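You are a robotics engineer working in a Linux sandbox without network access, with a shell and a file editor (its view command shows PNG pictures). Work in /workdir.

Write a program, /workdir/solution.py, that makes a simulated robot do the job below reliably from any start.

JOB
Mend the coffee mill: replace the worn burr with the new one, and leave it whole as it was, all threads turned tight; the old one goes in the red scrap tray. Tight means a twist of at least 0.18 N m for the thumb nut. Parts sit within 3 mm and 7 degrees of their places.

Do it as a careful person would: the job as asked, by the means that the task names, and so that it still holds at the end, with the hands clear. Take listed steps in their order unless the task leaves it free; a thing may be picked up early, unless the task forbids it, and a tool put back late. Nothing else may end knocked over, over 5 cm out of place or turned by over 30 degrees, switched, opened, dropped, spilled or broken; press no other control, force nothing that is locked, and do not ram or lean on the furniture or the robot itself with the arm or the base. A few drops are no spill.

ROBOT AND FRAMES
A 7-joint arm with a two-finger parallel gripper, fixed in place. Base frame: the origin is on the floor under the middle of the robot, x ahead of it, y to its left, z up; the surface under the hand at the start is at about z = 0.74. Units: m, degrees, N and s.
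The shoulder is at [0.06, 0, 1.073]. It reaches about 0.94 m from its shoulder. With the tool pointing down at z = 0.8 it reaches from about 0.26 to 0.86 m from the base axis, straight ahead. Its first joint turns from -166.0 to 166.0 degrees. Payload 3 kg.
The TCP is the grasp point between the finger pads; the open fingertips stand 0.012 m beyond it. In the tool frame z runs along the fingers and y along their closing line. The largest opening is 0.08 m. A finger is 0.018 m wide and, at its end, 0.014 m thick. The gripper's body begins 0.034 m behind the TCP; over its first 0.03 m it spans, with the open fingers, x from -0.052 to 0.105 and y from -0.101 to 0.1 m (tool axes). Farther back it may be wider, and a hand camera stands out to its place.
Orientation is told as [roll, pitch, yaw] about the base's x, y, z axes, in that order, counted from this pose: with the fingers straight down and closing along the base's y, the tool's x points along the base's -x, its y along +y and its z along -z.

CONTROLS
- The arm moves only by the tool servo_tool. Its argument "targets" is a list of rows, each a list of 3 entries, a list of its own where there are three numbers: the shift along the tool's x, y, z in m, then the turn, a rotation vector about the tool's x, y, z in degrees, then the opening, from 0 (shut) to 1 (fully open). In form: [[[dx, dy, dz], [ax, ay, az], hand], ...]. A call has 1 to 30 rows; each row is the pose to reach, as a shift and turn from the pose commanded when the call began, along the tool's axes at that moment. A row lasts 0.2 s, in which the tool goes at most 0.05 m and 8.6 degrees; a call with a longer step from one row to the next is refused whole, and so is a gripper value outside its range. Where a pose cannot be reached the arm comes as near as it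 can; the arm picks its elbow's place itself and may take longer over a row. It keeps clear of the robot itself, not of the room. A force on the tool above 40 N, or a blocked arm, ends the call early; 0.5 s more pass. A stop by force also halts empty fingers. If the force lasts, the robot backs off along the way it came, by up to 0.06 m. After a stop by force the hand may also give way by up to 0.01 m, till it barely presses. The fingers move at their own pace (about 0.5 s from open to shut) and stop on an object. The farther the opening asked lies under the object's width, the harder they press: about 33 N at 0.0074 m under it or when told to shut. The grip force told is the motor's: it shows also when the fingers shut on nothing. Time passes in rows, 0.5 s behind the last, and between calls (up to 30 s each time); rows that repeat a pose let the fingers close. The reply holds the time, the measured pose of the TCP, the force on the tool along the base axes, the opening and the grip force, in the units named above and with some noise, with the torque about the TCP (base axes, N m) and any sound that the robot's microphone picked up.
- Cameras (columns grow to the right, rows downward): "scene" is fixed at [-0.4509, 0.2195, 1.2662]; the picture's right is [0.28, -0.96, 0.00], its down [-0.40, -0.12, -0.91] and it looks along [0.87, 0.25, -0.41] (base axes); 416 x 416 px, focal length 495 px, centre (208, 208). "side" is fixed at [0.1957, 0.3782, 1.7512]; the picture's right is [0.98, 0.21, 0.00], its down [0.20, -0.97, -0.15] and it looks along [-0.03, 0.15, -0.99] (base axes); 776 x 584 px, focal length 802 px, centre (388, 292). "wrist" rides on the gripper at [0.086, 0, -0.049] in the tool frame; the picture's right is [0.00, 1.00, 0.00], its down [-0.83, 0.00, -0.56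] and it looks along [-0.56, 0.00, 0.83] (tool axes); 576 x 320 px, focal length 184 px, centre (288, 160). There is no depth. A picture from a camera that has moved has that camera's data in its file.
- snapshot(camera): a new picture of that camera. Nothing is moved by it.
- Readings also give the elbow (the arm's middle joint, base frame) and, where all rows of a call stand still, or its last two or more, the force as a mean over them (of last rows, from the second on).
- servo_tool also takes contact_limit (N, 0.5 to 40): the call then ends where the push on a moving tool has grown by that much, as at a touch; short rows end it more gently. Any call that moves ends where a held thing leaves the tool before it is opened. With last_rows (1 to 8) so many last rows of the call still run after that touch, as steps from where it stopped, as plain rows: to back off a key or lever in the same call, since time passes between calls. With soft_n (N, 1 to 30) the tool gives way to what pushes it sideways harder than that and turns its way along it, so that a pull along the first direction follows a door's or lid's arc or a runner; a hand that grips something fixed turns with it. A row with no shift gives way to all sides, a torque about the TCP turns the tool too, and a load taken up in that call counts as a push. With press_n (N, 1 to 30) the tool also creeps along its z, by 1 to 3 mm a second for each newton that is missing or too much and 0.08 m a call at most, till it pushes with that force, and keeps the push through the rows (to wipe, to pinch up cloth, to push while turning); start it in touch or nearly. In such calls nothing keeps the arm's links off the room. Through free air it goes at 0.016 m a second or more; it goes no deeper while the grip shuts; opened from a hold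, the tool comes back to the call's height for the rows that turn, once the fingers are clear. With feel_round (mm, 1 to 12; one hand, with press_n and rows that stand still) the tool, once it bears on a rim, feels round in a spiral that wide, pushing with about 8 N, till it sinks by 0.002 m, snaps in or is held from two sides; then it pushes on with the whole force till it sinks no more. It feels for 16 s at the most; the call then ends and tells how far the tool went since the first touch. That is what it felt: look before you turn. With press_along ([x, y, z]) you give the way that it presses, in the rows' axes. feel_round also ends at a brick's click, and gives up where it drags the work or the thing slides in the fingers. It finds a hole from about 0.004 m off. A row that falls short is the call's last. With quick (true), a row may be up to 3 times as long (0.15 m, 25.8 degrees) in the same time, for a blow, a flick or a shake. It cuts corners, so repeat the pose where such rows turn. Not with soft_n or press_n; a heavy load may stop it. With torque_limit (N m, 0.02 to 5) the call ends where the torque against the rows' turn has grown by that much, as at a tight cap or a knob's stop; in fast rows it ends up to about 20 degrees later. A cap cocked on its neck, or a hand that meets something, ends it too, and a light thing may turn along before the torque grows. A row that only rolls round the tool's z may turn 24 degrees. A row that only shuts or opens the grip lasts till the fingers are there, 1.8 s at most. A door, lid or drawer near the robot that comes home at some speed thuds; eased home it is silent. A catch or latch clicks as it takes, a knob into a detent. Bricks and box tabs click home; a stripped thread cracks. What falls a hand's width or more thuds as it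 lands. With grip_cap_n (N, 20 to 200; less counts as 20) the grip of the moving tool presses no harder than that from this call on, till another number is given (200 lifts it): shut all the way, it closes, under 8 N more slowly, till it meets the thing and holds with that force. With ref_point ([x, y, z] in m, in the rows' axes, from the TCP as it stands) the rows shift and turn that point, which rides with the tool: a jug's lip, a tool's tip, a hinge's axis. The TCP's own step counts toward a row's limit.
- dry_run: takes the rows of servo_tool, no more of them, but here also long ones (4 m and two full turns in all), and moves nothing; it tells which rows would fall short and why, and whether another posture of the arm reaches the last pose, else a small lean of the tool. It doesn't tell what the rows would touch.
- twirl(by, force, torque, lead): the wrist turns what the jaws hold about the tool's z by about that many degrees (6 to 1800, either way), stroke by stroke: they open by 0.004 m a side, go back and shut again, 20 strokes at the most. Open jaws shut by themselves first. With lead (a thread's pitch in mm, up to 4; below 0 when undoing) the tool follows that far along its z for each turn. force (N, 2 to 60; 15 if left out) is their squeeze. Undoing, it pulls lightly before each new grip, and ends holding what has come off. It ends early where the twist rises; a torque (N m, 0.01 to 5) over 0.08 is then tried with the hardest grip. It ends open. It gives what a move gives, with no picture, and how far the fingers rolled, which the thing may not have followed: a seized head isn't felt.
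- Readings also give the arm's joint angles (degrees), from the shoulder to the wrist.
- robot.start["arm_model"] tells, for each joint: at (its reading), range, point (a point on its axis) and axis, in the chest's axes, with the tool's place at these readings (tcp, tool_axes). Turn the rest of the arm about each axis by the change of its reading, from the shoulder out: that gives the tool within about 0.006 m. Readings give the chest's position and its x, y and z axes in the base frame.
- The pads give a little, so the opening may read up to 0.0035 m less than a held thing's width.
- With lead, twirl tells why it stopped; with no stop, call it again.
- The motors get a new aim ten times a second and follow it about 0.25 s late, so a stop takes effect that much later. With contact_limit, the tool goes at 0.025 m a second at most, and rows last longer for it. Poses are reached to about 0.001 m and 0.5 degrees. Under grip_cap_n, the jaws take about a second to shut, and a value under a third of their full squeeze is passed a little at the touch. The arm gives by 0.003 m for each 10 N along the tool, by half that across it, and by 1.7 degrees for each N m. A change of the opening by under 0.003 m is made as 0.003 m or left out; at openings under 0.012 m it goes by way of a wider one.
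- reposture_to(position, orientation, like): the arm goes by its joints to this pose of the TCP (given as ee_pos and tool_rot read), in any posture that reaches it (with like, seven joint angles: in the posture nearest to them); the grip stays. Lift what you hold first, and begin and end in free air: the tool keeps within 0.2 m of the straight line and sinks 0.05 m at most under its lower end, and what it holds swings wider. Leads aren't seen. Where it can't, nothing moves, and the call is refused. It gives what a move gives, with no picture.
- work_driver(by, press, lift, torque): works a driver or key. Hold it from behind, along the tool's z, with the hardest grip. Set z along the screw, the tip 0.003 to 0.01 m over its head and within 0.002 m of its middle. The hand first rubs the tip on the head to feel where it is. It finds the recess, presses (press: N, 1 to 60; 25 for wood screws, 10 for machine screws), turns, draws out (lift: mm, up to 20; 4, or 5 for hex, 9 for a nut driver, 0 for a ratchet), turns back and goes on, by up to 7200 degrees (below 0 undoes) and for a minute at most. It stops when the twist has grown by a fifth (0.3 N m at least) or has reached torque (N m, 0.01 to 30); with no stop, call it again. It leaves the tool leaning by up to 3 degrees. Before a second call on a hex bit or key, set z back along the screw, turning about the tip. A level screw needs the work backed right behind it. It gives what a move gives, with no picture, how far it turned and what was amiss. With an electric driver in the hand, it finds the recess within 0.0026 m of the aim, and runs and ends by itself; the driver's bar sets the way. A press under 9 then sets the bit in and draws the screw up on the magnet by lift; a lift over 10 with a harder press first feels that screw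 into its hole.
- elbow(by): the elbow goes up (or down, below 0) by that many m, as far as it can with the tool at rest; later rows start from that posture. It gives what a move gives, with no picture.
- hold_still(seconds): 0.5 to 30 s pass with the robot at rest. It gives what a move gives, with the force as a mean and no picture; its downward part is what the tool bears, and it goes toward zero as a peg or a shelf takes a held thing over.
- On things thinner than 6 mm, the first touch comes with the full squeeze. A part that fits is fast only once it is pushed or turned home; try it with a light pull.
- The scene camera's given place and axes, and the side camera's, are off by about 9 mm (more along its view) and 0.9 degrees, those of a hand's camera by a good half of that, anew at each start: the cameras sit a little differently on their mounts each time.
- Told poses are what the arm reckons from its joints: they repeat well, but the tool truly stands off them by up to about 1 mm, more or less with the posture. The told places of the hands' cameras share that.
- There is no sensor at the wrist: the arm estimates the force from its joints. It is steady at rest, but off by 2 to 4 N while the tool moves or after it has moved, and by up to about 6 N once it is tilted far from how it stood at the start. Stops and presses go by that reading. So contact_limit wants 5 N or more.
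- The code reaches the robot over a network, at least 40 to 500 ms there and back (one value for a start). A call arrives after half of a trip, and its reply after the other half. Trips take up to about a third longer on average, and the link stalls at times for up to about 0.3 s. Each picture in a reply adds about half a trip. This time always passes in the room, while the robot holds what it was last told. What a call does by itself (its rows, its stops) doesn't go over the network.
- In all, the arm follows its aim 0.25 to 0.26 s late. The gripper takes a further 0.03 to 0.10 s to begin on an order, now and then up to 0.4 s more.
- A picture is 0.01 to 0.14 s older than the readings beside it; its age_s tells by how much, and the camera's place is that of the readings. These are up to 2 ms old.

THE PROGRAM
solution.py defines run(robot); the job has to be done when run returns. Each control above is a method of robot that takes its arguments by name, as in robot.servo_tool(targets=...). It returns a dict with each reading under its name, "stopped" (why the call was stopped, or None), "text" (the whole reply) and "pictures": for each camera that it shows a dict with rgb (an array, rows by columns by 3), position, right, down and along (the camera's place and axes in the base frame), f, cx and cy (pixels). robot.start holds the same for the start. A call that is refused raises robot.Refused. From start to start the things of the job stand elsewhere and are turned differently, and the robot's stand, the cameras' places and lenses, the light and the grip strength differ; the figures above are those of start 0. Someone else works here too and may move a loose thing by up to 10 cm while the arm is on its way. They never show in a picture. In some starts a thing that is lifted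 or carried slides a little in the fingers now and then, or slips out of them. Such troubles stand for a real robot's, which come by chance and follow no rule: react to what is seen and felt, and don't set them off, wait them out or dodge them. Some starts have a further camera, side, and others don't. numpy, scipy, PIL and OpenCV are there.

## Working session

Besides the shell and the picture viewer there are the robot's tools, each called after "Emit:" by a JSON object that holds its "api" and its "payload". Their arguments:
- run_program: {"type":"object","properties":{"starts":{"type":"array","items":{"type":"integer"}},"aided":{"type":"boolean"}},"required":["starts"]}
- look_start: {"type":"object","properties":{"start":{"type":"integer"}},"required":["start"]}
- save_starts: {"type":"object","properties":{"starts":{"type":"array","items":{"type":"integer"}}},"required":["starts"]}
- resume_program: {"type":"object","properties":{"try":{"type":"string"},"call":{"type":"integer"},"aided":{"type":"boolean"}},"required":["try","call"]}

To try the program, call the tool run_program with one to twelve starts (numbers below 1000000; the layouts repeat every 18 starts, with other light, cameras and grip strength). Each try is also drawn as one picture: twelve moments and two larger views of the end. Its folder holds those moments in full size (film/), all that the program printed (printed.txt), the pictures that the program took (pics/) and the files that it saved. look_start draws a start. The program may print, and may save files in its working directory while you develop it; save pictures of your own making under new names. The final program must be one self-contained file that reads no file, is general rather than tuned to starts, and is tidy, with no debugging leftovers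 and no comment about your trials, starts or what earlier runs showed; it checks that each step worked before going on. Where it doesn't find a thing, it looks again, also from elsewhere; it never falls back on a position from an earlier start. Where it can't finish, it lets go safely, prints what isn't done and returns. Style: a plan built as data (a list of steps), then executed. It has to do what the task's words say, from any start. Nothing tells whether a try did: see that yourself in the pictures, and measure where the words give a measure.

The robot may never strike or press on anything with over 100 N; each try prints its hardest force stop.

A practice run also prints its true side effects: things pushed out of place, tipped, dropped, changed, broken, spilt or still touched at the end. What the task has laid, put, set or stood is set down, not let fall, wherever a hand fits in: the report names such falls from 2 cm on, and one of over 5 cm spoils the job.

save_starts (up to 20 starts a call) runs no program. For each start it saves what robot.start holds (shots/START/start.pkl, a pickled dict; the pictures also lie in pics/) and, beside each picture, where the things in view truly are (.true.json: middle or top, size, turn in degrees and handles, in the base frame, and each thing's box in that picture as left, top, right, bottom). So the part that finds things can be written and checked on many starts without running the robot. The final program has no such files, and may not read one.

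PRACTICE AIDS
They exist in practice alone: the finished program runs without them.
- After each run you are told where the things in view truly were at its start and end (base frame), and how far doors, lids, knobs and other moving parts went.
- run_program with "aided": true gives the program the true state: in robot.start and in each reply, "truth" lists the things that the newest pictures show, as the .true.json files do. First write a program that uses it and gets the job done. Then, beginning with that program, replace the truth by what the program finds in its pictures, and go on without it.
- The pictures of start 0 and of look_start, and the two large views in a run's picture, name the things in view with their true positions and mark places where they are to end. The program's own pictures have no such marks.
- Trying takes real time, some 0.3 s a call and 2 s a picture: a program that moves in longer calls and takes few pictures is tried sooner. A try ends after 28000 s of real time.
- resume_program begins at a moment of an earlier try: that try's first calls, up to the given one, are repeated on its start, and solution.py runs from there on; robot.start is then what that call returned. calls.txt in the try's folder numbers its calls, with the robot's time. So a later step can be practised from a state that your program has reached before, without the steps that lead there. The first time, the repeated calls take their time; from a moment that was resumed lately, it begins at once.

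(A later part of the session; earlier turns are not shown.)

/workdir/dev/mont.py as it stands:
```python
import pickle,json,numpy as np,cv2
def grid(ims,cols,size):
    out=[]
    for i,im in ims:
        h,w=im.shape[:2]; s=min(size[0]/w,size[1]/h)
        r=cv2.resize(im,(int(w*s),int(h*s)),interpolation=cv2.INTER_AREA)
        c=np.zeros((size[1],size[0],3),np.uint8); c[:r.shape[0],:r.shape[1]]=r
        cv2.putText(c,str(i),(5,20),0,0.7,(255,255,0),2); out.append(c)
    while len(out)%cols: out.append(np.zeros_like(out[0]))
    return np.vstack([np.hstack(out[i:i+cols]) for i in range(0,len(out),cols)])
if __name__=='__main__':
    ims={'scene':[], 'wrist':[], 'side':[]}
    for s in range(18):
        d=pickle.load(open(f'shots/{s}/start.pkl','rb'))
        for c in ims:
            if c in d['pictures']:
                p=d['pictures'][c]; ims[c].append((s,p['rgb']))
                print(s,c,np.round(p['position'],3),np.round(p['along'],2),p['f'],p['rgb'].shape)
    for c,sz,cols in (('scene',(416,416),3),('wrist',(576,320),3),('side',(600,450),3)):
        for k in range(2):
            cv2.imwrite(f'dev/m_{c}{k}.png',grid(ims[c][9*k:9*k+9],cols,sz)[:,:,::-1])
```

```bash
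cd /workdir && cat src/c_shapes.py src/c_things.py
```

```text
# ------------------------------------------------------------------------------ shapes

def segment(a, b, spacing):
    """Points and tangents along a straight edge."""
    length = np.sqrt((b - a) @ (b - a))
    count = int(round(length / spacing))
    shares = (np.arange(count)[:, None] + 0.5) / max(count, 1)
    return a + shares * (b - a), np.broadcast_to((b - a) / length, (count, 3))


def passage(points, rays, low, high):
    """How far along each ray it enters and leaves a box."""
    near, far = ((corner - points) / np.where(rays == 0, 1e-9, rays) for corner in (low, high))
    return np.maximum(np.minimum(near, far).max(1), 0), np.maximum(near, far).min(1)


class Lathe:
    """A solid turned about an upright axis from (radius, height) corners, foot first."""

    def __init__(self, corners, bore=0.0, rings=None, at=(0, 0, 0)):
        self.radii, self.heights = np.transpose(corners) / 1000
        self.bore, self.at = bore / 1000, np.divide(at, 1000)
        ends = [(bore, corners[0][1]), (bore, corners[-1][1])] if bore else []
        self.rings = np.divide(list(corners if rings is None else rings) + ends, 1000)

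    def blocks(self, points, rays):
        widest, points = self.radii.max(), points - self.at
        enter, leave = passage(points, rays, (-widest, -widest, self.heights[0]), (widest, widest, self.heights[-1]))
        blocked = leave > enter + 5e-4
        along = np.linspace(enter[blocked], leave[blocked], 16)[1:-1]
        x, y, z = points[blocked].T[:, None] + rays[blocked].T[:, None] * along
        radius = np.hypot(x, y)
        blocked[blocked] = np.any((radius > self.bore) & (radius < np.interp(z, self.heights, self.radii) - 3e-4), 0)
        return blocked

    def lines(self, eye, spacing):
        """Points and tangents of its rings, and of its flanks as the eye sees them."""
        for radius, height in self.rings:
            count = int(max(10, 2 * np.pi * radius / spacing))
            out = heading(np.arange(count) * 360 / count)
            yield self.at + radius * out + height * UP, out[:, [1, 0, 2]] * (-1, 1, 0)
        eye = eye - self.at
        for r0, r1, z0, z1 in zip(self.radii, self.radii[1:], self.heights, self.heights[1:]):
            cosine = (r0 + (r1 - r0) / (z1 - z0) * (eye[2] - z0)) / max(np.hypot(*eye[:2]), 1e-6)
            if abs(cosine) < 1:
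                for out in heading(bearing(eye) + np.degrees(np.arccos(cosine)) * np.array([-1, 1])):
                    yield segment(self.at + r0 * out + z0 * UP, self.at + r1 * out + z1 * UP, spacing)

    def surface(self, spacing):
        rings = []
        for z in np.linspace(self.heights[0], self.heights[-1], int(np.ptp(self.heights) / spacing) + 2):
            radius = np.interp(z, self.heights, self.radii)
            angles = np.linspace(0, 360, int(2 * np.pi * radius / spacing) + 6, endpoint=False)
            rings.append(self.at + radius * heading(angles) + z * UP)
        return np.vstack(rings)


class Block:
    """A box between two corners."""

    def __init__(self, low, high):
        self.low, self.high = np.divide(low, 1000), np.divide(high, 1000)
        self.corners = box_corners(self.low, self.high)

    def blocks(self, points, rays):
        enter, leave = passage(points, rays, self.low + 2e-4, self.high - 2e-4)
        return leave > enter

    def lines(self, eye, spacing):
        return [segment(self.corners[i], self.corners[i | bit], spacing)
                for i in range(8) for bit in (1, 2, 4) if not i & bit]

    def surface(self, spacing):
        points = grid(*(np.linspace(a, b, int((b - a) / spacing) + 2) for a, b in zip(self.low, self.high)))
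        return points[box_distance(points[:, :2], self.low[:2], self.high[:2]) > -1e-4]


class Sheet:
    """A flat piece of card with three or four corners, of whose sides the first few are free edges."""

    def __init__(self, corners, free):
        self.corners, self.free = np.divide(corners, 1000), free
        self.sides = np.roll(self.corners, -1, 0) - self.corners
        self.normal = np.cross(*self.sides[:2])

    def blocks(self, points, rays):
        along = (self.corners[0] - points) @ self.normal / (rays @ self.normal + 1e-15)
        inward = np.cross(self.normal, self.sides)
        inside = (points + along[:, None] * rays) @ inward.T > np.sum(self.corners * inward, 1)
        return (along > 0.002) & inside.all(1)

    def lines(self, eye, spacing):
        return [segment(corner, corner + side, spacing) for corner, side in zip(self.corners[:self.free], self.sides)]

    def surface(self, spacing):
        a, b, c, d = self.corners[[0, 1, 2, -1]]
        s, t = grid(*(np.linspace(0, 1, int(np.linalg.norm(e) / spacing) + 2) for e in (b - a, d - a))).T[..., None]
        return (a + s * (b - a)) * (1 - t) + (d + s * (c - d)) * t


class Shape:
    """Solids, given in millimetres, that make up one rigid body."""

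    def __init__(self, *solids, spacing=0.002):
        self.solids, self.spacing = solids, spacing
        self.cloud = np.vstack([solid.surface(max(0.004, 2 * spacing)) for solid in solids])

    def hides(self, points, eye):
        """Which of the points it hides from the eye."""
        rays = eye - points
        rays /= np.linalg.norm(rays, axis=1, keepdims=True)
        return np.any([solid.blocks(points, rays) for solid in self.solids], 0)

    def outline(self, eye, spacing=None):
        """The edges that the eye sees, as points and tangents in the shape's own frame."""
        lines = [line for solid in self.solids for line in solid.lines(eye, spacing or self.spacing)]
        points, tangents = map(np.vstack, zip(*lines))
        seen = ~self.hides(points, eye)
        return points[seen], tangents[seen]


# ------------------------------------------------------------------------------ things

# Colours as ranges of (log red - log green, log green - log blue, log green).
BROWN = (0.33, 0.45, -3), (0.75, 1.9, 0)
BRASS = (0.05, 0.45, -3), (0.38, 2.4, 1)
BEECH = (0.12, 0.16, -1.6), (0.34, 0.55, 1)
RED = (0.35, -0.15, -4), (2.2, 0.45, 0)
STEEL = (-0.08, -0.1, -3), (0.18, 0.22, 1)
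WHITE = (-0.06, -0.06, -0.45), (0.14, 0.2, 1)


@dataclass(eq=False)
class Thing:
    """A rigid thing, with its origin at the middle of its foot."""
    name: str
    shape: Shape
    symmetry: int     # the turn about its upright axis after which it looks the same; 0 if round
    colour: tuple
    patch: np.ndarray  # points of it that have this colour


@dataclass(eq=False)
class Part(Thing):
    seat: float       # height of its foot above the table in the whole mill
    grip: float       # height above its foot at which it is held
    width: float      # what the fingers read there


SPINDLE_TOP = 0.155
THREAD_PITCH = 0.00125
NUT_CORNERS = [(8, 0), (8, 4), (12.7, 4.1), (12.7, 14), (11.75, 15)]
NUT_RINGS = [(12.7, 4.1), (11.75, 15)]

MILL = Thing("mill", Shape(
    Block((-58, -58, 0), (58, 58, 7)), Block((-52, -52, 7), (52, 52, 74)), Block((-56, -56, 74), (56, 56, 79)),
    Lathe([(24, 79), (24, 86), (54, 107)], rings=[(54, 107), (50, 107.5)]),
    Lathe([(4, 107), (4, 155)], rings=[]), spacing=0.004), 90, BROWN, Block((-30, -30, 25), (30, 30, 85)).corners)
WHOLE_MILL = replace(MILL, shape=Shape(
    *MILL.shape.solids[:-1], Lathe([(10.5, 107), (10.5, 143)], rings=[]),
    Lathe(NUT_CORNERS, 4.1, NUT_RINGS, at=(0, 0, 143)), spacing=0.003))
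TRAY = Thing("scrap tray", Shape(Block((-55, -42.5, 0), (55, 42.5, 20)), spacing=0.004),
             180, RED, Block((-42, -30, 6), (42, 30, 16)).corners)
LEAFLET = Thing("leaflet stand", Shape(
    Sheet([(96, 210, 1), (-96, 210, 1), (-96, -210, 1), (96, -210, 1)], 3),
    Sheet([(96, 210, 1), (-56, 210, 265), (-56, -210, 265), (96, -210, 1)], 3),
    *(Sheet([(-90, y, 1), (96, y, 1), (-10, y, 184)], 0) for y in (-130, 130)), spacing=0.008),
    360, WHITE, np.array([(x, y, z) for x, z in ((-70, 0), (60, 0), (20, 132), (-40, 237)) for y in (-180, 0, 180)]) / 1000)

NUT = Part("thumb nut", Shape(Lathe(NUT_CORNERS, 4.1, NUT_RINGS)), 0, BRASS, Block((-7, -7, 5), (7, 7, 11)).corners,
           seat=0.143, grip=0.0145, width=0.0245)
CRANK = Part("crank", Shape(
    Lathe([(11, 0), (11, 16)], 4.4), Block((9, -6, 0), (76, 6, 4)),
    Lathe([(8, 4), (11, 16), (11, 22), (8, 31)], rings=[(8, 31)], at=(70, 0, 0))),
    360, BEECH, Block((66, -4, 12), (74, 4, 26)).corners, seat=0.127, grip=0.0145, width=0.0215)
NEW_BURR = Part("new burr", Shape(
    Lathe([(16.2, 0), (10.5, 20), (10, 20.5), (10, 45)], 4.4, [(16.2, 0), (10, 20.5), (10, 45)])),
    0, STEEL, Block((-5, -5, 14), (5, 5, 38)).corners, seat=0.082, grip=0.043, width=0.0196)
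WORN_BURR = replace(NEW_BURR, name="worn burr", colour=BROWN)
```

```bash
cd /workdir && cat src/d_vision.py src/e_bench.py
```

```text
# ------------------------------------------------------------------------------ seeing

class View:
    """A picture and the place of its camera."""

    def __init__(self, picture, mount=np.eye(4), tool=None, opening=FULL_OPENING):
        self.told = pose(picture["position"])
        self.told[:3, :3] = np.transpose([picture["right"], picture["down"], picture["along"]])
        self.frame = self.told @ mount
        self.focal, self.centre = picture["f"], np.array([picture["cx"], picture["cy"]]) - 0.5
        self.rgb = cv2.GaussianBlur(np.asarray(picture["rgb"], np.float32) / 255, (0, 0), 0.6)
        self.colour = np.log(self.rgb + 0.04) @ np.float32([[1, 0, 0], [-1, 1, 1], [0, -1, 0]])
        self.tints = {}
        self.tone = np.log(self.rgb + 0.12)
        self.tone += 0.8 * (self.tone - self.tone.mean(2, keepdims=True))
        self.usable = np.ones(self.rgb.shape[:2], np.float32)
        if tool is not None:
            for box in finger_boxes(opening):
                corners = self.project(apply(tool, box_corners(*box)))
                cv2.fillConvexPoly(self.usable, cv2.convexHull(corners.round().astype(np.int32)), 0)
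        dx, dy = (cv2.Scharr(self.tone, -1, *order, scale=1 / 32) for order in ((1, 0), (0, 1)))
        self.energy = (dx * dx + dy * dy).mean(2)
        doubled = np.dstack([(dx * dx - dy * dy).mean(2), 2 * (dx * dy).mean(2)])
        self.grain = doubled * (self.usable / (self.energy + 0.03 ** 2))[..., None]

    @property
    def eye(self):
        return self.frame[:3, 3]

    def project(self, points, frame=None):
        frame = self.frame if frame is None else frame
        x, y, z = frame[:3, :3].T @ points.reshape(-1, 3).T - (frame[:3, 3] @ frame[:3, :3])[:, None]
        scale = self.focal / np.maximum(z, 1e-3)
        return np.c_[self.centre[0] + scale * x, self.centre[1] + scale * y].reshape(*points.shape[:-1], 2)

    def normals(self, points, tangents):
        along = self.project(points + 1e-4 * tangents) - self.project(points)
        along /= np.linalg.norm(along, axis=-1, keepdims=True) + 1e-12
        return along[..., ::-1] * (1, -1)

    def pixel_size(self, point):
        return np.linalg.norm(point - self.eye) / self.focal

    @staticmethod
    def sample(image, pixels):
        count = pixels.size // 2
        table = np.zeros((count // 500 + 1, 500, 2), np.float32)
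        table.reshape(-1, 2)[:count] = pixels.reshape(-1, 2)
        values = cv2.remap(image, table.clip(-9, 9999), None, cv2.INTER_LINEAR).reshape(-1, *image.shape[2:])
        return values[:count].reshape(pixels.shape[:-1] + image.shape[2:])

    def sees(self, points, hidden_by=()):
        """Which points lie in the picture, clear of the fingers and of these (shape, pose) pairs."""
        seen = self.sample(self.usable, self.project(points)) > 0.99
        for shape, frame in hidden_by:
            back = inverse(frame)
            seen[seen] = ~shape.hides(apply(back, points[seen]), apply(back, self.eye))
        return seen

    def outline(self, shape, frame, spacing=None):
        """The edges of a shape at this pose, as points and tangents in the base frame."""
        points, tangents = shape.outline(apply(inverse(frame), self.eye), spacing)
        return apply(frame, points), tangents @ frame[:3, :3].T

    def edges(self, points, tangents, reach):
        """For each point of an outline: the best edge across it, its normal and its weight."""
        pixels, normals = self.project(points), self.normals(points, tangents)
        steps = np.arange(-reach - 1, reach + 1.25, 0.5)
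        line = pixels[:, None] + steps[:, None] * normals[:, None]
        sideways = normals[:, None, ::-1] * (1, -1)
        profile = sum(self.sample(self.tone, line + side * sideways) for side in (-0.8, 0, 0.8)) / 3
        slope = np.linalg.norm(profile[:, 2:] - profile[:, :-2], axis=2) / np.sqrt(3)
        before, here, after = slope[:, :-2], slope[:, 1:-1], slope[:, 2:]
        steps = steps[2:-2]
        merit = np.sqrt(here) * np.exp(-(steps / reach) ** 2) * (here >= before) * (here > after)
        best = np.arange(len(points)), merit.argmax(1)
        bend = np.maximum(2 * here[best] - before[best] - after[best], 1e-6)
        offset = steps[best[1]] + np.clip(0.25 * (after[best] - before[best]) / bend, -0.25, 0.25)
        found = pixels + offset[:, None] * normals
        weight = here[best] ** 2 / (here[best] ** 2 + 0.05 ** 2) * (merit[best] > 0)
        return found, normals, weight * (self.sample(self.usable, line[:, [0, -1]]).min(1) > 0.99)

    def agreement(self, points, normals, grain):
        """How well the picture's edges run along an outline, point by point (1 at best)."""
        (nx, ny), field = normals.T, self.sample(grain, self.project(points))
        return field[..., 0] * (nx * nx - ny * ny) + field[..., 1] * 2 * nx * ny

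    def tint(self, thing, frame, shifts=np.zeros((1, 3))):
        """How much of the thing's colour shows where it would lie, for each shift of the pose (1 at best)."""
        if thing.colour not in self.tints:
            miss = np.maximum(box_distance(self.colour, *thing.colour), 0)
            self.tints[thing.colour] = np.float32(np.exp(-(miss / 0.1) ** 2)) * self.usable
        pixels = self.project(apply(frame, thing.patch) + shifts[:, None])
        shown = np.maximum(self.sample(self.usable, pixels).mean(1), 0.6)
        return self.sample(self.tints[thing.colour], pixels).mean(1) / shown

    def likeness(self, thing, frame, hidden_by=()):
        """How much the picture looks like the thing at this pose (1 at best)."""
        points, tangents = self.outline(thing.shape, frame)
        seen = self.sees(points, hidden_by)
        agreement = self.agreement(points[seen], self.normals(points[seen], tangents[seen]), self.grain)
        return agreement.sum() / max(seen.sum(), 0.6 * len(seen), 1) * min(1, 0.2 + self.tint(thing, frame)[0])


def search(views, thing, spots, turns, blur=1.0, count=1):
    """The poses, of all these spots and turns, at which the views look most like the thing."""
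    scores = np.zeros((len(turns), len(spots)))
    tiles = np.unique(np.round((spots - spots.mean(0)) / (0.06 * blur)), axis=0, return_inverse=True)[1].ravel()
    for view in views:
        grain = cv2.GaussianBlur(view.grain, (0, 0), blur)
        for score, turn in zip(scores, turns):
            tint = view.tint(thing, turn, spots)
            for tile in np.unique(tiles[tint > 0.4]):
                here = (tiles == tile) & (tint > 0.4)
                middle = spots[here].mean(0)
                spacing = 3 * blur * view.pixel_size(middle)
                points, tangents = view.outline(thing.shape, pose(middle) @ turn, spacing)
                moved = points + (spots[here] - middle)[:, None]
                agreement = view.agreement(moved, view.normals(points, tangents), grain).mean(1)
                score[here] += agreement * np.minimum(1, 0.2 + tint[here])
    best = []
    while len(best) < count and scores.max() > 0:
        turn, spot = np.unravel_index(scores.argmax(), scores.shape)
        best.append(pose(spots[spot]) @ turns[turn])
        scores[:, np.linalg.norm(spots - spots[spot], axis=1) < 0.012 * blur] = 0
    return best


def robust_step(residual, weight, spread, values, tolerance):
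    """One Gauss-Newton step on pixel residuals, with a prior that holds the values near zero."""
    here = residual(values)
    jacobian = np.transpose([(residual(values + 1e-3 * unit) - here) / 1e-3 for unit in np.diag(spread)])
    step = np.zeros(len(values))
    for _ in range(4):
        trust = weight / (1 + ((here + jacobian @ step) / tolerance) ** 2) ** 2
        normal = jacobian.T * trust @ jacobian + np.eye(len(values))
        step = -np.linalg.solve(normal, jacobian.T * trust @ here + values / spread)
    return values + step * spread


def fit(views, shape, frame, spread, mount_spread=None, reaches=(3, 2, 2, 1.5), hidden_by=()):
    """Refines a shape's pose, which may shift and turn in its own axes by about its spread.

    With a mount_spread the place of the camera is refined as well, alike in all the views.
    """
    spread = np.maximum(np.r_[spread, mount_spread or ()], 1e-6)
    values, cameras = np.zeros(len(spread)), [view.frame for view in views]

    def poses(trial):
        change = pose(trial[6:9], trial[9:]) if mount_spread else np.eye(4)
        return frame @ pose(trial[:3], trial[3:6]), [camera @ change for camera in cameras]

    def residual(trial):
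        moved, placed = poses(trial)
        return np.concatenate([np.sum((view.project(apply(moved, points), camera) - found) * normals, 1)
                               for view, camera, (points, found, normals, _) in zip(views, placed, matches)])

    for reach in reaches:
        now, matches = poses(values)[0], []
        for view in views:
            points, tangents = view.outline(shape, now)
            seen = view.sees(points, hidden_by)
            matches.append((apply(inverse(now), points[seen]), *view.edges(points[seen], tangents[seen], reach)))
        values = robust_step(residual, np.concatenate([match[-1] for match in matches]), spread, values, reach / 2)
        for view, camera in zip(views, poses(values)[1]):
            view.frame = camera
    return poses(values)[0]


def calibrate(views, mill):
    """Corrects the hand camera's place in views from all round the whole mill; gives the mill's pose."""
    spots = mill[:3, 3] + grid(*[np.arange(-0.025, 0.026, 0.0025)] * 2, np.arange(-0.015, 0.016, 0.003))
    turn = pose(turn=turn_of(mill))
    seen = [(view, frame[:3, 3] - mill[:3, 3]) for view in views for frame in search([view], WHOLE_MILL, spots, [turn], 1.5)]
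    if len(seen) < 3:
        raise Failed("the mill does not show from all sides")
    effects = np.vstack([np.c_[np.eye(3)[:, :2], -view.frame[:3, :3]] for view, _ in seen])
    shifts, weight = np.concatenate([shift for _, shift in seen]), np.ones(3 * len(seen))
    for _ in range(5):
        values = np.linalg.lstsq(effects * weight[:, None], shifts * weight, rcond=None)[0]
        weight = 1 / (1 + ((effects @ values - shifts) / 0.004) ** 2)
    for view in views:
        view.frame = view.frame @ pose(values[2:])
    return fit(views, WHOLE_MILL.shape, pose((*values[:2], 0)) @ mill, (0.005, 0.005, 0, 0, 0, 5),
               mount_spread=[0.005] * 3 + [0.5] * 3, reaches=(3, 2, 2, 1.5, 1.5, 1.5))


def disc(centre, radius, step):
    """Level spots round a centre."""
    ticks = np.arange(-radius, radius + step / 2, step)
    spots = grid(ticks, ticks, [0])
    return centre + spots[np.linalg.norm(spots, axis=1) <= radius]


def likeness(views, thing, frame, hidden_by=()):
    """How much the better half of the views look like the thing at this pose."""
    values = sorted(view.likeness(thing, frame, hidden_by) for view in views)
    return np.mean(values[len(values) // 2:])


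def candidates(views, thing, spots, blur=1.0, hidden_by=()):
    """Pairs of likeness and pose for a thing that stands on one of the spots, the best first."""
    turns = [upright((0, 0, 0), yaw) for yaw in range(0, thing.symmetry or 1, 5 if thing.symmetry > 180 else 10)]
    spread, reaches = (0.005 * blur, 0.005 * blur, 0, 0, 0, 8 * bool(thing.symmetry)), (3 * blur, 3 * blur, 2 * blur, 2, 1.5)
    poses = [fit(views, thing.shape, frame, spread, reaches=reaches, hidden_by=hidden_by)
             for frame in search(views, thing, spots, turns, blur, count=5)]
    return sorted(((likeness(views, thing, frame, hidden_by), frame) for frame in poses), key=lambda pair: -pair[0])


def bare_table(views, centre, hidden_by):
    """Spots of the plain table top round a centre, and for each how far it is bare all round."""
    step, count = 0.004, 201
    ticks = (np.arange(count) - count // 2) * step
    spots = centre + grid(ticks, ticks, [0])
    sightings, plain = np.zeros((2, len(spots)))
    for view in views:
        seen = view.sees(spots, hidden_by)
        sightings += seen
        plain += seen & (view.sample(cv2.dilate(view.energy, np.ones((3, 3))), view.project(spots)) < 0.035 ** 2)
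    plain = np.uint8((plain >= 2) & (plain > 0.4 * sightings))
    room = cv2.distanceTransform(np.pad(plain.reshape(count, count), 1), cv2.DIST_L2, 5)[1:-1, 1:-1] * step
    labels = cv2.connectedComponents(np.uint8(room > 0.012))[1].ravel()
    near = (np.linalg.norm(spots - centre, axis=1) < 0.12) & (labels > 0)
    joined = np.isin(labels, labels[near])
    return spots[joined], room.ravel()[joined]


# ------------------------------------------------------------------------------ moving

HOVER = 0.06


@dataclass
class Stance:
    tool: np.ndarray
    swing: float
    cost: float


class Bench:
    """The things on the table as last seen, and the ways of the arm among them."""

    def __init__(self, arm):
        self.arm, self.kinematics = arm, arm.kinematics
        self.height = 0.74
        self.places = {}
        self.load = self.hold = None      # the part in the hand, and its pose in the tool's frame

    def cloud(self, without=None):
        clouds = [apply(frame, thing.shape.cloud) for thing, frame in self.places.items() if thing is not without]
        return np.vstack(clouds + [-UP])

    def screens(self, without=None):
        """All that may hide something from the camera, as (shape, pose) pairs."""
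        places = {**self.places, **({self.load: self.arm.tool @ self.hold} if self.load else {})}
        return [(thing.shape, frame) for thing, frame in places.items() if thing is not without]

    def hand_cost(self, tool, opening, cloud):
        """What the hand lacks of ample room at this pose and on its way down to it."""
        corners = np.vstack([box_corners(*box) for box in HAND_BOXES])
        body = min(apply(tool, corners)[:, 2].min() - self.height,
                   *(clearance(raised(tool, by), HAND_BOXES, cloud) for by in (0, HOVER, 2 * HOVER)))
        fingers = clearance(tool, finger_boxes(opening), cloud)
        if body < 0.003 or fingers < 0.001:
            return np.inf
        return max(0, 0.025 - body) + max(0, 0.008 - fingers)

    def choose(self, options, opening, without=None):
        """Of (tool pose, cost) options the one that best suits hand and arm, or None."""
        cloud, best = self.cloud(without), Stance(None, 0, np.inf)
        rated = [(cost + self.hand_cost(tool, opening, cloud), tool) for tool, cost in options]
        for cost, tool in sorted(rated, key=lambda pair: pair[0]):
            for swing in (0, -30, 30, -60, 60):
                if cost + 1e-4 * abs(swing) >= best.cost:
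                    break
                postures = [self.kinematics.posture(raised(tool, by), swing) for by in (0, 2 * HOVER)]
                if any(joints is None for joints in postures):
                    break
                room = min(self.kinematics.link_clearance(joints, cloud) for joints in postures)
                strain = max(0, abs(postures[0][6] - self.kinematics.roll_middle) - 100) + max(0, 55 - postures[0][3])
                total = cost + 1e-4 * (abs(swing) + strain) + max(0, 0.035 - room)
                if room > 0.005 and total < best.cost:
                    best = Stance(tool, swing, total)
        return best if best.cost < np.inf else None

    def path_clearance(self, start, end):
        """The least room that arm, hand and load have between two postures."""
        cloud, boxes = self.cloud(), HAND_BOXES + finger_boxes(self.arm.width)
        if self.load:
            load = apply(self.hold, self.load.shape.cloud)
            boxes += ((load.min(0), load.max(0)),)
        least = np.inf
        for joints in np.linspace(start, end, int(np.abs(end - start).max() / 4) + 8):
            tool = self.kinematics.forward(joints)
            least = min(least, clearance(tool, boxes, cloud), self.kinematics.link_clearance(joints, cloud),
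                        tool[2, 3] - self.height - 0.04)
        return least

    def go(self, target, swing=0.0):
        """Takes the tool to the target: up, across at the lowest height that is clear, and down."""
        arm, here, final = self.arm, self.arm.tool, self.kinematics.posture(target, swing)
        if final is None:
            raise Failed("the arm does not reach there")
        if apart(here, target) < 0.015 and np.abs(final - arm.joints).max() < 15:
            arm.line(target)
            return
        for top in np.arange(max(here[2, 3], target[2, 3]), self.height + 0.5, 0.03):
            stops = [at_height(here, top), at_height(target, top), target]
            postures = [self.kinematics.solve(stops[0], arm.joints), self.kinematics.posture(stops[1], swing), final]
            if all(joints is not None for joints in postures) and self.path_clearance(*postures[:2]) > 0.018:
                for stop, joints in zip(stops, postures):
                    if np.abs(joints - arm.joints).max() > 1 and not arm.swing(stop, joints):
                        raise Failed("the arm met something on its way")
                return
        raise Failed("there is no clear way for the arm")
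```

```bash
cd /workdir && cat src/f_job.py; cat dev/rec.py dev/logs.py dev/replay.py
```

```text
# ----------------------------------------------------------------------------- the job

SURE = 0.38             # likeness from which a thing counts as seen
THREAD_LENGTH = 0.007   # how far above its seat the nut leaves the thread
STROKE = 200            # roll of the wrist in one stroke on the nut
TIGHT = 0.28            # N m


class Job:
    def __init__(self, robot):
        self.robot = robot
        self.arm = Arm(robot)
        self.bench = Bench(self.arm)
        self.places = self.bench.places
        self.mount = np.eye(4)      # from the hand camera's told place to its true one
        self.seats = {}             # each part's pose in the whole mill
        self.bare = self.room = None

    # Looking

    def look(self):
        picture = self.robot.snapshot(camera="wrist")["pictures"]["wrist"]
        return View(picture, self.mount, self.arm.tool, self.arm.width)

    def look_from(self, spot, height, turn, back=0.0):
        """A view of the spot from that height, with the hand turned from its middle and drawn back."""
        kinematics = self.arm.kinematics
        yaw = bearing(spot - kinematics.shoulder) - kinematics.roll_middle + turn
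        place = np.r_[spot[:2], self.bench.height + height] - back * heading(yaw)
        while kinematics.posture(tool_pose(place, yaw)) is None:
            reach = np.linalg.norm(place[:2])
            place[:2] *= 1 + 0.03 * np.sign(0.55 - reach)
            if abs(reach - 0.55) < 0.02:
                raise Failed("the arm finds no place to look from")
        self.bench.go(tool_pose(place, yaw))
        return self.look()

    def spot(self, thing, views, centre, radius):
        """Seeks a thing that stands on the table near a centre; notes its place if it is there."""
        centre = np.r_[centre[:2], self.bench.height]
        blur = {TRAY: 2, LEAFLET: 4, WHOLE_MILL: 1.5}.get(thing, 1)
        step = 1.6 * blur * min(view.pixel_size(centre) for view in views)
        found = candidates(views, thing, disc(centre, radius, step), blur, self.bench.screens(thing))
        print("  spot", thing.name, [(round(float(a), 2), *np.round(f[:2, 3], 4).tolist()) for a, f in found[:2]])
        if found and found[0][0] > SURE:
            self.places[thing] = found[0][1]
            return True
        return False

    def hunt(self, thing):
        """Looks for a thing from one place after another round the mill."""
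        mill = self.places[MILL][:3, 3]
        last = self.places.pop(thing, self.places[MILL])[:3, 3]
        vantages = [(last, turn) for turn in (0, -110, 110)]
        vantages += [(mill + 0.2 * heading(angle), 0) for angle in range(0, 360, 60)]
        for spot, turn in vantages:
            if self.spot(thing, [self.look_from(spot, 0.24, turn)], spot, 0.2):
                return
        raise Failed(f"the {thing.name} is nowhere to be seen")

    def measure_hold(self):
        """Sees how the held part lies in the fingers."""
        view, part, tool = self.look(), self.bench.load, self.arm.tool
        expected = tool @ self.bench.hold
        ticks = np.arange(-0.02, 0.0201, 0.001)
        spots = expected[:3, 3] + grid(ticks, [0], ticks) @ tool[:3, :3].T
        turns = [pose(turn=tool[:3, 1] * angle) @ pose(turn=turn_of(expected)) for angle in range(-24, 25, 4)]
        spread = (0.002, 0.0003, 0.002, 0.5, 4, 3 * bool(part.symmetry))
        frames = [fit([view], part.shape, frame, spread) for frame in [expected] + search([view], part, spots, turns, 1.5)]
        scores = [view.likeness(part, frame) for frame in frames]
        best = frames[np.argmax(scores - 0.03 * np.arange(len(scores)))]
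        print("  hold", part.name, np.round(scores, 2), np.round((inverse(tool) @ best - self.bench.hold)[:3, 3] * 1e3, 1),
              np.round(turn_of(inverse(expected) @ best), 1))
        self.bench.hold = inverse(tool) @ best
        return view

    def height_on_spindle(self, part):
        """Sees how far above its seat a part stands on the spindle; None if it is not there."""
        view, seat = self.look(), self.seats[part]
        spots = seat[:3, 3] + np.outer(np.arange(-0.003, SPINDLE_TOP - part.seat + 0.003, 0.0005), UP)
        screens = self.bench.screens(part)
        for frame in search([view], part, spots, [pose(turn=turn_of(seat))]):
            frame = fit([view], part.shape, frame, (0.0003, 0.0003, 0.002, 0, 0, 0), hidden_by=screens)
            print("  rise", part.name, round((frame[2, 3] - seat[2, 3]) * 1e3, 2), round(view.likeness(part, frame, screens), 2))
            if view.likeness(part, frame, screens) > 0.25:
                self.places[part] = at_height(seat, frame[2, 3])
                return frame[2, 3] - seat[2, 3]
        return None

    # The survey

    def find_mill(self):
        """Finds the mill roughly, and gives the view from above that shows it."""
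        reach = disc(np.r_[self.arm.kinematics.shoulder[:2], self.bench.height], 0.92, 0.006)
        guesses = []
        for camera in ("side", "scene", "wrist"):
            if camera in self.robot.start["pictures"] and not any(score > 0.5 for score, _ in guesses):
                guesses += candidates([View(self.robot.start["pictures"][camera])], WHOLE_MILL, reach, 2)
        spots = [frame[:3, 3] for _, frame in sorted(guesses, key=lambda pair: -pair[0])[:3]]
        for spot in spots + [0.6 * heading(angle) for angle in (0, 35, -35, 70, -70, 105, -105)]:
            for turn in (-45, 60):
                view = self.look_from(spot, 0.37, turn, back=0.06)
                if self.spot(WHOLE_MILL, [view], spot, 0.25):
                    return view
        raise Failed("the mill is nowhere to be seen")

    def feel_table_height(self, mill):
        """Touches the top of the nut with shut fingers."""
        self.arm.set_fingers(0)
        stack = NUT.seat + NUT.shape.cloud[:, 2].max() + FINGERTIP
        above = pose(mill[:3, 3] + UP * (stack + 0.012)) @ pose(turn=turn_of(self.arm.aim))
        self.arm.line(above)
        if self.arm.line(raised(above, -0.03), step=0.002, contact_limit=6):
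            raise Failed("the fingers did not meet the top of the mill")
        self.bench.height = self.arm.tool[2, 3] - stack - 0.0003
        self.arm.line(above)

    def survey(self):
        views = [self.find_mill()]
        mill = self.places[WHOLE_MILL]
        for height, turn in ((0.25, -120), (0.25, 0), (0.25, 120), (0.2, 90), (0.2, 0), (0.2, -90)):
            views.append(self.look_from(mill[:3, 3], height, turn))
        mill = calibrate(views[1:], mill)
        self.feel_table_height(mill)
        mill = calibrate(views[1:], at_height(mill, self.bench.height))
        print("  mill", np.round(mill[:3, 3], 4), likeness(views[1:], WHOLE_MILL, mill))
        if likeness(views[1:], WHOLE_MILL, mill) < 0.5:
            raise Failed("the mill does not look as it should")
        self.mount = inverse(views[-1].told) @ views[-1].frame
        views[0].frame = views[0].told @ self.mount
        del self.places[WHOLE_MILL]
        self.places[MILL] = mill
        self.seats = {part: raised(mill, part.seat) for part in (NUT, CRANK, WORN_BURR, NEW_BURR)}
        cranks = candidates(views[1:], CRANK, self.seats[CRANK][None, :3, 3], 1.5, [(NUT.shape, self.seats[NUT])])
        if not cranks or cranks[0][0] < SURE:
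            raise Failed("the crank is not to be seen on the mill")
        self.seats[CRANK] = upright(self.seats[CRANK][:3, 3], bearing(cranks[0][1][:3, 0]))
        self.places.update({part: self.seats[part] for part in (NUT, CRANK, WORN_BURR)})
        self.bare, self.room = bare_table(views, mill[:3, 3], self.bench.screens())
        self.spot(LEAFLET, views[:4], mill[:3, 3], 0.45)
        for thing in (TRAY, NEW_BURR):
            if not self.spot(thing, views[:4], mill[:3, 3], 0.33):
                self.hunt(thing)

    # Taking and laying down

    def on_spindle(self, part):
        return part in self.places and apart(self.places[part], self.seats[part]) < 0.004

    def grasp_for(self, part):
        frame = self.places[part]
        yaws = bearing(frame[:3, 0]) + np.arange(0, 360, 180 if part.symmetry else 15)
        options = [(tool_pose(frame[:3, 3] + UP * (part.grip + 0.00012 * abs(lean)), yaw, lean), 0.0006 * abs(lean))
                   for lean in (0, -10, 10, -20, 20, -28, 28) for yaw in yaws]
        stance = self.bench.choose(options, part.width + 0.022, without=part)
        if not stance:
            raise Failed(f"the hand cannot get at the {part.name}")
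        print("  grasp", part.name, round(stance.cost, 4), stance.swing, round(180 - tilt_of(stance.tool)))
        return stance

    def reach_for(self, part):
        """Brings the open fingers round a part; False if it turns out not to be where it was."""
        arm, before, stance = self.arm, self.places[part], self.grasp_for(part)
        arm.set_fingers(part.width + 0.022)
        self.bench.go(raised(stance.tool, HOVER), stance.swing)
        if self.on_spindle(part):
            if self.height_on_spindle(part) is None:
                self.hunt(part)
                return False
        elif not self.spot(part, [self.look()], before[:3, 3], 0.12):
            self.hunt(part)
            return False
        change = self.places[part] @ inverse(before)
        if not part.symmetry:
            change = pose(self.places[part][:3, 3] - before[:3, 3])
        if apart(self.places[part], before) > 0.008 or abs(turn_of(change)[2]) > 10:
            return False
        grasp = change @ stance.tool
        arm.line(raised(grasp, HOVER - 0.015))
        if not arm.line(grasp, step=0.005, contact_limit=7):
            print("  bump")
            arm.line(raised(grasp, HOVER))
            return False
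        return True

    def grip(self, part, force=200):
        """Shuts the fingers on a part; False if they do not read its width."""
        self.arm.set_fingers(0, grip_cap_n=force)
        return abs(self.arm.width - part.width) < 0.003

    def take_up(self, part):
        """Notes the gripped part as the load, and lifts it clear."""
        arm, frame = self.arm, self.places[part]
        top = self.bench.height + (SPINDLE_TOP + 0.022 if self.on_spindle(part) else 0.04)
        if not part.symmetry:
            frame = upright(frame[:3, 3], bearing(arm.tool[:3, 1]) - 90)
        del self.places[part]
        self.bench.load, self.bench.hold, arm.holding = part, inverse(arm.tool) @ frame, True
        if not arm.line(raised(arm.aim, top - frame[2, 3]), step=0.008):
            print("  lift stopped", arm.reading["stopped"])
        self.measure_hold()

    def take(self, part):
        for _ in range(6):
            if self.bench.load is part:
                return
            if part not in self.places:
                self.hunt(part)
            if self.reach_for(part):
                if self.grip(part):
                    self.take_up(part)
                else:
                    self.let_go(part.width + 0.022)
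        raise Failed(f"the {part.name} could not be taken")

    def let_go(self, opening):
        self.arm.set_fingers(opening)
        self.bench.load = None
        self.arm.line(raised(self.arm.aim, HOVER))

    def carry(self, goals, above):
        """Brings the load over the best of some (pose, cost) goals, and gives that goal."""
        part, unhold = self.bench.load, inverse(self.bench.hold)
        stance = self.bench.choose([(goal @ unhold, cost) for goal, cost in goals], part.width + 0.022)
        if not stance:
            raise Failed(f"the hand has no room to put the {part.name} down")
        print("  place", part.name, round(stance.cost, 4), stance.swing, np.round(stance.tool[:3, 3], 3))
        self.bench.go(raised(stance.tool, above), stance.swing)
        return stance.tool @ inverse(unhold)

    def lower(self, goal, above):
        """Lines the load up over a goal and lowers it till it touches; tells how far short it stays."""
        arm = self.arm
        arm.line(raised(goal, above) @ inverse(self.bench.hold), step=0.01)
        arm.line(raised(goal, -0.005) @ inverse(self.bench.hold), step=0.003, contact_limit=6)
        return self.shortfall(goal)

    def shortfall(self, goal):
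        return (self.arm.tool @ self.bench.hold)[2, 3] - goal[2, 3]

    def leave(self, goal):
        part = self.bench.load
        self.places[part] = goal
        self.let_go(part.width + 0.022)

    def parking_goals(self, part):
        others = [frame for thing, frame in self.places.items() if thing in (NUT, CRANK, NEW_BURR, TRAY)]
        spots, room = self.bare[self.room > 0.03], self.room[self.room > 0.03]
        gap = np.min([np.linalg.norm(spots - frame[:3, 3], axis=1) for frame in others], 0)
        from_mill = np.linalg.norm(spots - self.places[MILL][:3, 3], axis=1)
        reach = np.linalg.norm((spots - self.arm.kinematics.shoulder)[:, :2], axis=1)
        costs = (0.3 * np.maximum(0, 0.08 - room) + 0.3 * np.maximum(0, 0.13 - gap)
                 + 0.1 * np.abs(from_mill - 0.18) + np.maximum(0, reach - 0.73))
        costs[gap < 0.06] = np.inf
        cloud, goals = self.bench.cloud(), []
        while len(goals) < 300 and costs.min(initial=np.inf) < np.inf:
            best = costs.argmin()
            for yaw in range(0, 360, 15):
                goal = upright(spots[best], yaw)
                far_end = apply(goal, part.patch.mean(0) * (1, 1, 0))
                if (np.linalg.norm(spots - far_end, axis=1).min() < 0.004
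                        and clearance(goal, [(part.shape.cloud.min(0), part.shape.cloud.max(0))], cloud) > 0.03):
                    goals.append((goal, costs[best]))
            costs[np.linalg.norm(spots - spots[best], axis=1) < 0.03] = np.inf
        return goals

    def park(self, part):
        """Sets a part down on a bare spot of the table."""
        for _ in range(4):
            self.take(part)
            goal = self.carry(self.parking_goals(part), 0.04)
            self.measure_hold()
            short = self.lower(goal, 0.012)
            print("  short", round(short * 1e3, 1))
            if -0.004 < short < 0.006:
                self.leave(goal)
                return
            self.room = np.where(np.linalg.norm(self.bare - goal[:3, 3], axis=1) < 0.06, 0, self.room)
            self.arm.line(raised(self.arm.aim, HOVER))
        raise Failed(f"there is no bare spot for the {part.name}")

    def scrap(self, part):
        """Stands a part in the tray."""
        for _ in range(5):
            self.take(part)
            tray = self.places[TRAY]
            goals = [(tray @ upright((x, y, 0.004), yaw), 0.15 * np.hypot(x, 2 * y))
                     for x in (-0.022, 0, 0.022) for y in (-0.01, 0, 0.01) for yaw in range(0, 360, 15)]
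            goal = self.carry(goals, 0.05)
            if not self.spot(TRAY, [self.measure_hold()], tray[:3, 3], 0.12):
                self.hunt(TRAY)
            elif apart(self.places[TRAY], tray) < 0.008:
                short = self.lower(goal, 0.03)
                print("  short", round(short * 1e3, 1))
                if -0.004 < short < 0.01:
                    self.leave(goal)
                    return
                self.arm.line(raised(self.arm.aim, HOVER))
        raise Failed(f"the {part.name} could not be stood in the tray")

    def put_on(self, part):
        """Slides a part onto the spindle."""
        arm, seat = self.arm, self.seats[part]
        rest = raised(seat, THREAD_LENGTH if part is NUT else 0)
        tip = self.bench.height + SPINDLE_TOP - rest[2, 3]
        for _ in range(5):
            self.take(part)
            goal = self.carry([(rest @ upright((0, 0, 0), yaw), 0) for yaw in range(0, 360, part.symmetry or 15)], tip + 0.022)
            self.measure_hold()
            short = self.lower(goal, tip + 0.005)
            print("  short", round(short * 1e3, 1))
            if short > 0.002:
                arm.rows([((0, 0, 0), (0, 0, 0), 0)] * 10, press_n=8, feel_round=4, press_along=(-UP @ arm.aim[:3, :3]).tolist())
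                print("  felt", round(self.shortfall(goal) * 1e3, 1))
            self.measure_hold()
            if abs(self.shortfall(goal)) < 0.0025:
                self.leave(goal)
                return
            arm.line(raised(arm.aim, tip + 0.022 - self.shortfall(goal)), step=0.008)
        raise Failed(f"the {part.name} does not go onto the spindle")

    # The thread

    def start_stroke(self, sense):
        """Brings the open fingers round the nut, wound up for a stroke; tells how high the nut stands."""
        arm, seat = self.arm, self.seats[NUT][:3, 3]
        yaw = bearing(seat - arm.kinematics.shoulder) - arm.kinematics.roll_middle - sense * STROKE / 2
        start = tool_pose(self.places[NUT][:3, 3] + UP * NUT.grip, yaw)
        arm.set_fingers(NUT.width + 0.015)
        if np.linalg.norm((arm.aim - start)[:3, 3]) < 0.005:
            arm.roll(arm.joints[6] - arm.kinematics.roll_middle - sense * STROKE / 2)
        else:
            self.bench.go(raised(start, 0.04))
        arm.line(start, step=0.01)
        rise = self.height_on_spindle(NUT)
        if rise is None:
            raise Failed("the thumb nut is not to be seen on the spindle")
        if abs(self.places[NUT][2, 3] + NUT.grip - start[2, 3]) > 0.001:
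            arm.line(at_height(start, self.places[NUT][2, 3] + NUT.grip))
        return rise

    def turn_nut(self, angle):
        rise = THREAD_PITCH * angle / 360
        self.arm.roll(angle, rise)
        self.places[NUT] = raised(self.places[NUT], rise)

    def unscrew(self, nut):
        for _ in range(22):
            rise = self.start_stroke(1)
            if not self.grip(nut):
                continue
            self.turn_nut(STROKE)
            if rise > THREAD_LENGTH - 0.001:
                gripped = self.arm.aim
                if self.arm.line(raised(gripped, 0.005), step=0.002, contact_limit=6):
                    self.places[nut] = raised(self.places[nut], 0.005)
                    self.take_up(nut)
                    return
                self.arm.line(gripped)
        raise Failed("the thumb nut does not come off")

    def run_down(self, nut):
        """Spins the nut down to its seat with a light grip, which slips there."""
        for _ in range(20):
            rise = self.start_stroke(-1)
            if self.grip(nut, force=20):
                self.turn_nut(-STROKE)
                print("   tw", round(self.arm.twist(1), 2), round(self.arm.force[2], 1))
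            if rise < 0.0006:
                return
        raise Failed("the thumb nut does not go down its thread")

    def tighten(self, nut):
        arm = self.arm
        for _ in range(4):
            self.start_stroke(-1)
            arm.roll(-4)
            idle = arm.twist(6)
            if not self.grip(nut):
                continue
            for _ in range(STROKE // 4 - 1):
                self.turn_nut(-4)
                twist = arm.twist(1) - idle
                print("   t", round(twist, 2), end="")
                if twist > TIGHT - 0.1:
                    twist = arm.twist(6) - idle
                    print("   T", round(twist, 2), end="")
                    if twist > TIGHT:
                        arm.set_fingers(nut.width + 0.015)
                        print("  idle", round(idle, 2), round(arm.twist(6), 2))
                        self.let_go(nut.width + 0.022)
                        return
        raise Failed("the thumb nut does not get tight")

    def inspect(self):
        self.look_from(self.places[MILL][:3, 3], 0.3, 0)


PLAN = [
    ("look over the mill and its table", Job.survey),
    ("unscrew the thumb nut", Job.unscrew, NUT),
    ("lay the thumb nut aside", Job.park, NUT),
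    ("lay the crank aside", Job.park, CRANK),
    ("stand the worn burr in the scrap tray", Job.scrap, WORN_BURR),
    ("put the new burr on", Job.put_on, NEW_BURR),
    ("put the crank on", Job.put_on, CRANK),
    ("put the thumb nut on", Job.put_on, NUT),
    ("run the thumb nut down", Job.run_down, NUT),
    ("tighten the thumb nut", Job.tighten, NUT),
    ("inspect the mill", Job.inspect),
]


def run(robot):
    job = Job(robot)
    for index, (words, action, *arguments) in enumerate(PLAN):
        print(words, job.arm.reading["clock"])
        try:
            action(job, *arguments)
        except (Failed, Slipped, robot.Refused) as trouble:
            print("Stopped:", repr(trouble), job.arm.reading["stopped"])
            job.arm.holding = False
            job.look()
            return


# ---- practice only: record all replies
import pickle as _pk, time as _tm
class _Rec:
    def __init__(s, robot):
        s._r = robot; s.start = robot.start; s.Refused = robot.Refused; s.log = [('start', {}, robot.start)]; s.tag = ''
    def __getattr__(s, name):
        f = getattr(s._r, name)
        def call(**k):
            import sys
            fr = sys._getframe(1); st = []
            while fr and len(st) < 7:
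                st.append(fr.f_code.co_name); fr = fr.f_back
            try:
                r = f(**k)
            except s.Refused as e:
                s.log.append((name, dict(k, stack=st), {'refused': str(e)})); print('REFUSED', name, e); raise
            s.log.append((name, dict(k, stack=st), r))
            return r
        return call
_run = run
def run(robot):
    rec = _Rec(robot); t = _tm.time(); c = _tm.process_time()
    try:
        _run(rec)
    finally:
        _pk.dump(rec.log, open('log.pkl', 'wb')); print('real %.0f s, cpu %.0f s' % (_tm.time() - t, _tm.process_time() - c))
import pickle,glob,sys,numpy as np,cv2
sys.path.insert(0,'/workdir/dev'); sys.path.insert(0,'/workdir')
from mont import grid as montage
def load(d): return pickle.load(open(f'/workdir/runs/{d}/log.pkl','rb'))
def snaps(log,cam='wrist'):
    """(picture, last reading, truth, stack, call number)"""
    out=[]; last=log[0][2]
    for i,(n,k,r) in enumerate(log):
        if 'ee_pos' in r: last=r
        if n=='snapshot' and cam in r.get('pictures',{}):
            out.append((r['pictures'][cam],last,{x['name']:x for x in r.get('truth',[])},k['stack'],i))
    return out
def save(ims,cols,size,name='z'):
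    cv2.imwrite(f'/workdir/dev/{name}.png',montage(ims,cols,size)[:,:,::-1])
def build(*extra):
    import types
    src=''.join(open(f).read() for f in sorted(glob.glob('/workdir/src/*.py')))
    m=types.ModuleType('sol'); sys.modules['sol']=m; open('/tmp/sol.py','w').write(src); exec(compile(src,'/tmp/sol.py','exec'),m.__dict__); return m
S=build()
def tool_of(r):
    f=S.pose(r['ee_pos']); f[:3,:3]=S.Rotation.from_euler('xyz',r['tool_rot'],degrees=True).as_matrix(); return f@S.FINGERS_DOWN
def overlay(view,items,centre=None,half=60,k=5):
    im=(np.clip(view.rgb,0,1)*255).astype(np.uint8)
    if centre is None: u0=v0=0
    else:
        u0,v0=(view.project(np.array(centre))-half).round().astype(int)
        im=cv2.getRectSubPix(im,(2*half+1,2*half+1),(float(u0+half),float(v0+half)))
    im=cv2.resize(im,None,fx=k,fy=k,interpolation=cv2.INTER_CUBIC)
    for shape,frame in items:
        p,t=view.outline(shape,frame)
        for u in (view.project(p)-(u0,v0)+.5)*k:
            if abs(u).max()<5000: cv2.circle(im,(int(u[0]),int(u[1])),1,(0,255,255),-1)
    return im
"""Replays a logged run against the present source, while the calls are of the same kind."""
from logs import *
class Done(Exception): pass
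class Fake:
    class Refused(Exception): pass
    def __init__(s,log): s.log=log; s.start=log[0][2]; s.i=0
    def __getattr__(s,name):
        def call(**k):
            s.i+=1
            if s.i>=len(s.log) or s.log[s.i][0]!=name: raise Done(f'{s.i} {name}')
            return s.log[s.i][2]
        return call
def replay(run,upto=99):
    robot=Fake(load(run)); job=S.Job(robot)
    try:
        for w,a,*args in S.PLAN[:upto]:
            print(w); a(job,*args)
    except (Done,S.Failed,S.Slipped) as e: print('END',repr(e))
    return job
if __name__=='__main__': job=replay(sys.argv[1])
```

```bash
cd /workdir && ls runs/011_start3 runs/011_start14 runs/011_start14/film; cat runs/011_start16/printed.txt | cut -c1-200 | head -120
```

```text
runs/011_start14:
calls.txt
film
film.png
log.pkl
pics
printed.txt
solution.py

runs/011_start14/film:
00_0s.png
01_11s.png
02_25s.png
03_60s.png
04_73s.png
05_84s.png
06_102s.png
07_115s.png
08_129s.png
09_144s.png
10_163s.png
11_175s.png

runs/011_start3:
calls.txt
film
film.png
log.pkl
pics
printed.txt
solution.py
look over the mill and its table 0.0
  spot mill [(0.64, 0.451, 0.6287), (0.34, 0.4496, 0.6413)]
  mill [0.4544 0.6367 0.7401] 0.705946165364913
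  spot leaflet stand [(0.74, 0.6405, 0.8521), (0.42, 0.5913, 0.9012)]
  spot scrap tray [(0.75, 0.5686, 0.5939), (0.57, 0.5786, 0.602)]
  spot new burr [(0.56, 0.3834, 0.5546), (0.24, 0.3966, 0.5613)]
unscrew the thumb nut 37.4
  rise thumb nut -0.89 0.62
  rise thumb nut -0.24 0.62
  rise thumb nut 0.55 0.62
  rise thumb nut 1.58 0.63
  rise thumb nut 1.82 0.65
  rise thumb nut 2.87 0.65
  rise thumb nut 3.28 0.62
  rise thumb nut 4.17 0.64
  rise thumb nut 4.72 0.63
  rise thumb nut 5.5 0.69
  rise thumb nut 6.25 0.63
  hold thumb nut [0.62 0.62] [-0.2  0.   0.4] [-0.1 -1.7 -0. ]
lay the thumb nut aside 163.9
  place thumb nut 0.0 0 [0.283 0.689 0.754]
  hold thumb nut [0.67 0.65] [ 0.1 -0.2  0.1] [ 0.1  2.  -0. ]
  short -0.8
lay the crank aside 179.2
  grasp crank 0.0035 0 0
  rise crank -1.19 0.7
  hold crank [0.69 0.63] [-1.5 -0.1  0.3] [ 0.   3.7 -0.2]
  place crank 0.0 0 [0.492 0.459 0.755]
  hold crank [0.48 0.48] [-0.7 -0.   0.9] [-0.  -1.6  0.4]
  short -2.8
stand the worn burr in the scrap tray 207.8
  grasp worn burr 0.02 0 0
  rise worn burr -1.78 0.33
  hold worn burr [0.66 0.71] [-1.3  0.1  0.7] [-0.   2.3  0. ]
  place worn burr 0.0125 0 [0.577 0.584 0.788]
  hold worn burr [0.64 0.64] [1.7 0.1 0.4] [-0.   0.3  0. ]
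  spot scrap tray [(0.78, 0.566, 0.5937), (0.46, 0.5431, 0.5978)]
  short 0.7
put the new burr on 237.7
  grasp new burr 0.018 0 20
  spot new burr [(0.43, 0.383, 0.5544), (0.15, 0.3732, 0.5408)]
  hold new burr [0.4  0.39] [ 0.7 -0.1 -1. ] [ 0.  -1.1  0. ]
  place new burr 0.0184 0 [0.452 0.637 0.867]
  hold new burr [0.5  0.48] [-0.3  0.   0.6] [0.  0.2 0. ]
  short 70.1
  felt 0.5
  hold new burr [0.28 0.31] [-5.6 -0.1  3. ] [ 0.2 -2.3  0. ]
put the crank on 275.8
  grasp crank 0.0 0 0
  spot crank [(0.45, 0.4941, 0.4591), (0.38, 0.5739, 0.5449)]
  hold crank [0.33 0.52] [-6.5 -0.1  4.2] [ 0.  -3.   1.2]
  place crank 0.0 0 [0.449 0.635 0.886]
  hold crank [0.73 0.52] [ 1.   0.1 -1. ] [0.1 3.3 0.4]
  short 23.7
  felt -3.2
  hold crank [0.58 0.46] [ 0.4  0.1 -0.7] [ 0.1  1.1 -0. ]
  place crank 0.0012 0 [0.449 0.635 0.884]
  hold crank [0.67 0.56] [ 0.6 -0.1 -0.1] [-0.  -0.4 -0.4]
  short 23.6
  felt -2.4
  hold crank [0.51 0.45] [-0.3  0.1  0.1] [0.1 1.1 0.4]
put the thumb nut on 322.5
  grasp thumb nut 0.0 0 0
  spot thumb nut [(0.74, 0.284, 0.6892), (0.05, 0.2986, 0.6839)]
  hold thumb nut [0.75 0.77] [-1.   0.   1.6] [ 0.   1.7 -0. ]
  place thumb nut 0.0 0 [0.453 0.636 0.906]
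  hold thumb nut [0.81 0.78] [-1.7  0.2  0.2] [-0.1 -0.7 -0. ]
  short 2.2
  felt -1.1
  hold thumb nut [0.75 0.74] [ 1.   0.1 -0.5] [-0.1  1.2  0. ]
run the thumb nut down 351.8
  rise thumb nut 8.61 0.62
   tw -0.03 -0.4
  rise thumb nut 7.55 0.52
   tw -0.16 0.2
  rise thumb nut 6.9 0.49
   tw -0.13 1.4
  rise thumb nut 6.15 0.54
   tw -0.1 -0.3
  rise thumb nut 5.55 0.57
   tw -0.08 -0.1
  rise thumb nut 4.62 0.46
   tw -0.16 0.0
  rise thumb nut 4.06 0.49
   tw -0.04 -0.2
  rise thumb nut 3.31 0.56
   tw -0.18 -0.3
  rise thumb nut 2.66 0.56
   tw -0.06 0.6
  rise thumb nut 1.97 0.49
   tw -0.01 0.1
  rise thumb nut 1.44 0.52
   tw -0.1 3.3
  rise thumb nut 0.72 0.52
   tw -0.16 2.3
  rise thumb nut 0.79 0.52
   tw -0.1 1.4
  rise thumb nut 0.73 0.52
   tw -0.03 1.5
  rise thumb nut 0.78 0.55
   tw 0.0 1.8
  rise thumb nut 0.64 0.57
   tw -0.06 0.9
  rise thumb nut 0.48 0.6
   tw -0.05 2.5
tighten the thumb nut 526.5
  rise thumb nut 0.52 0.59
   t -0.02   t 0.1   t 0.16   t 0.04   t 0.08   t 0.04   t 0.08   t -0.26   t -0.3   t 0.16   t 0.32   T 0.19   t 0.22   T 0.1   t 0.2   T 0.07   t 0.16   t -0.0   t 0.08   t 0.14   t 0.32   T 0.15   
inspect the mill 627.0
real 1145 s, cpu 63 s
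```

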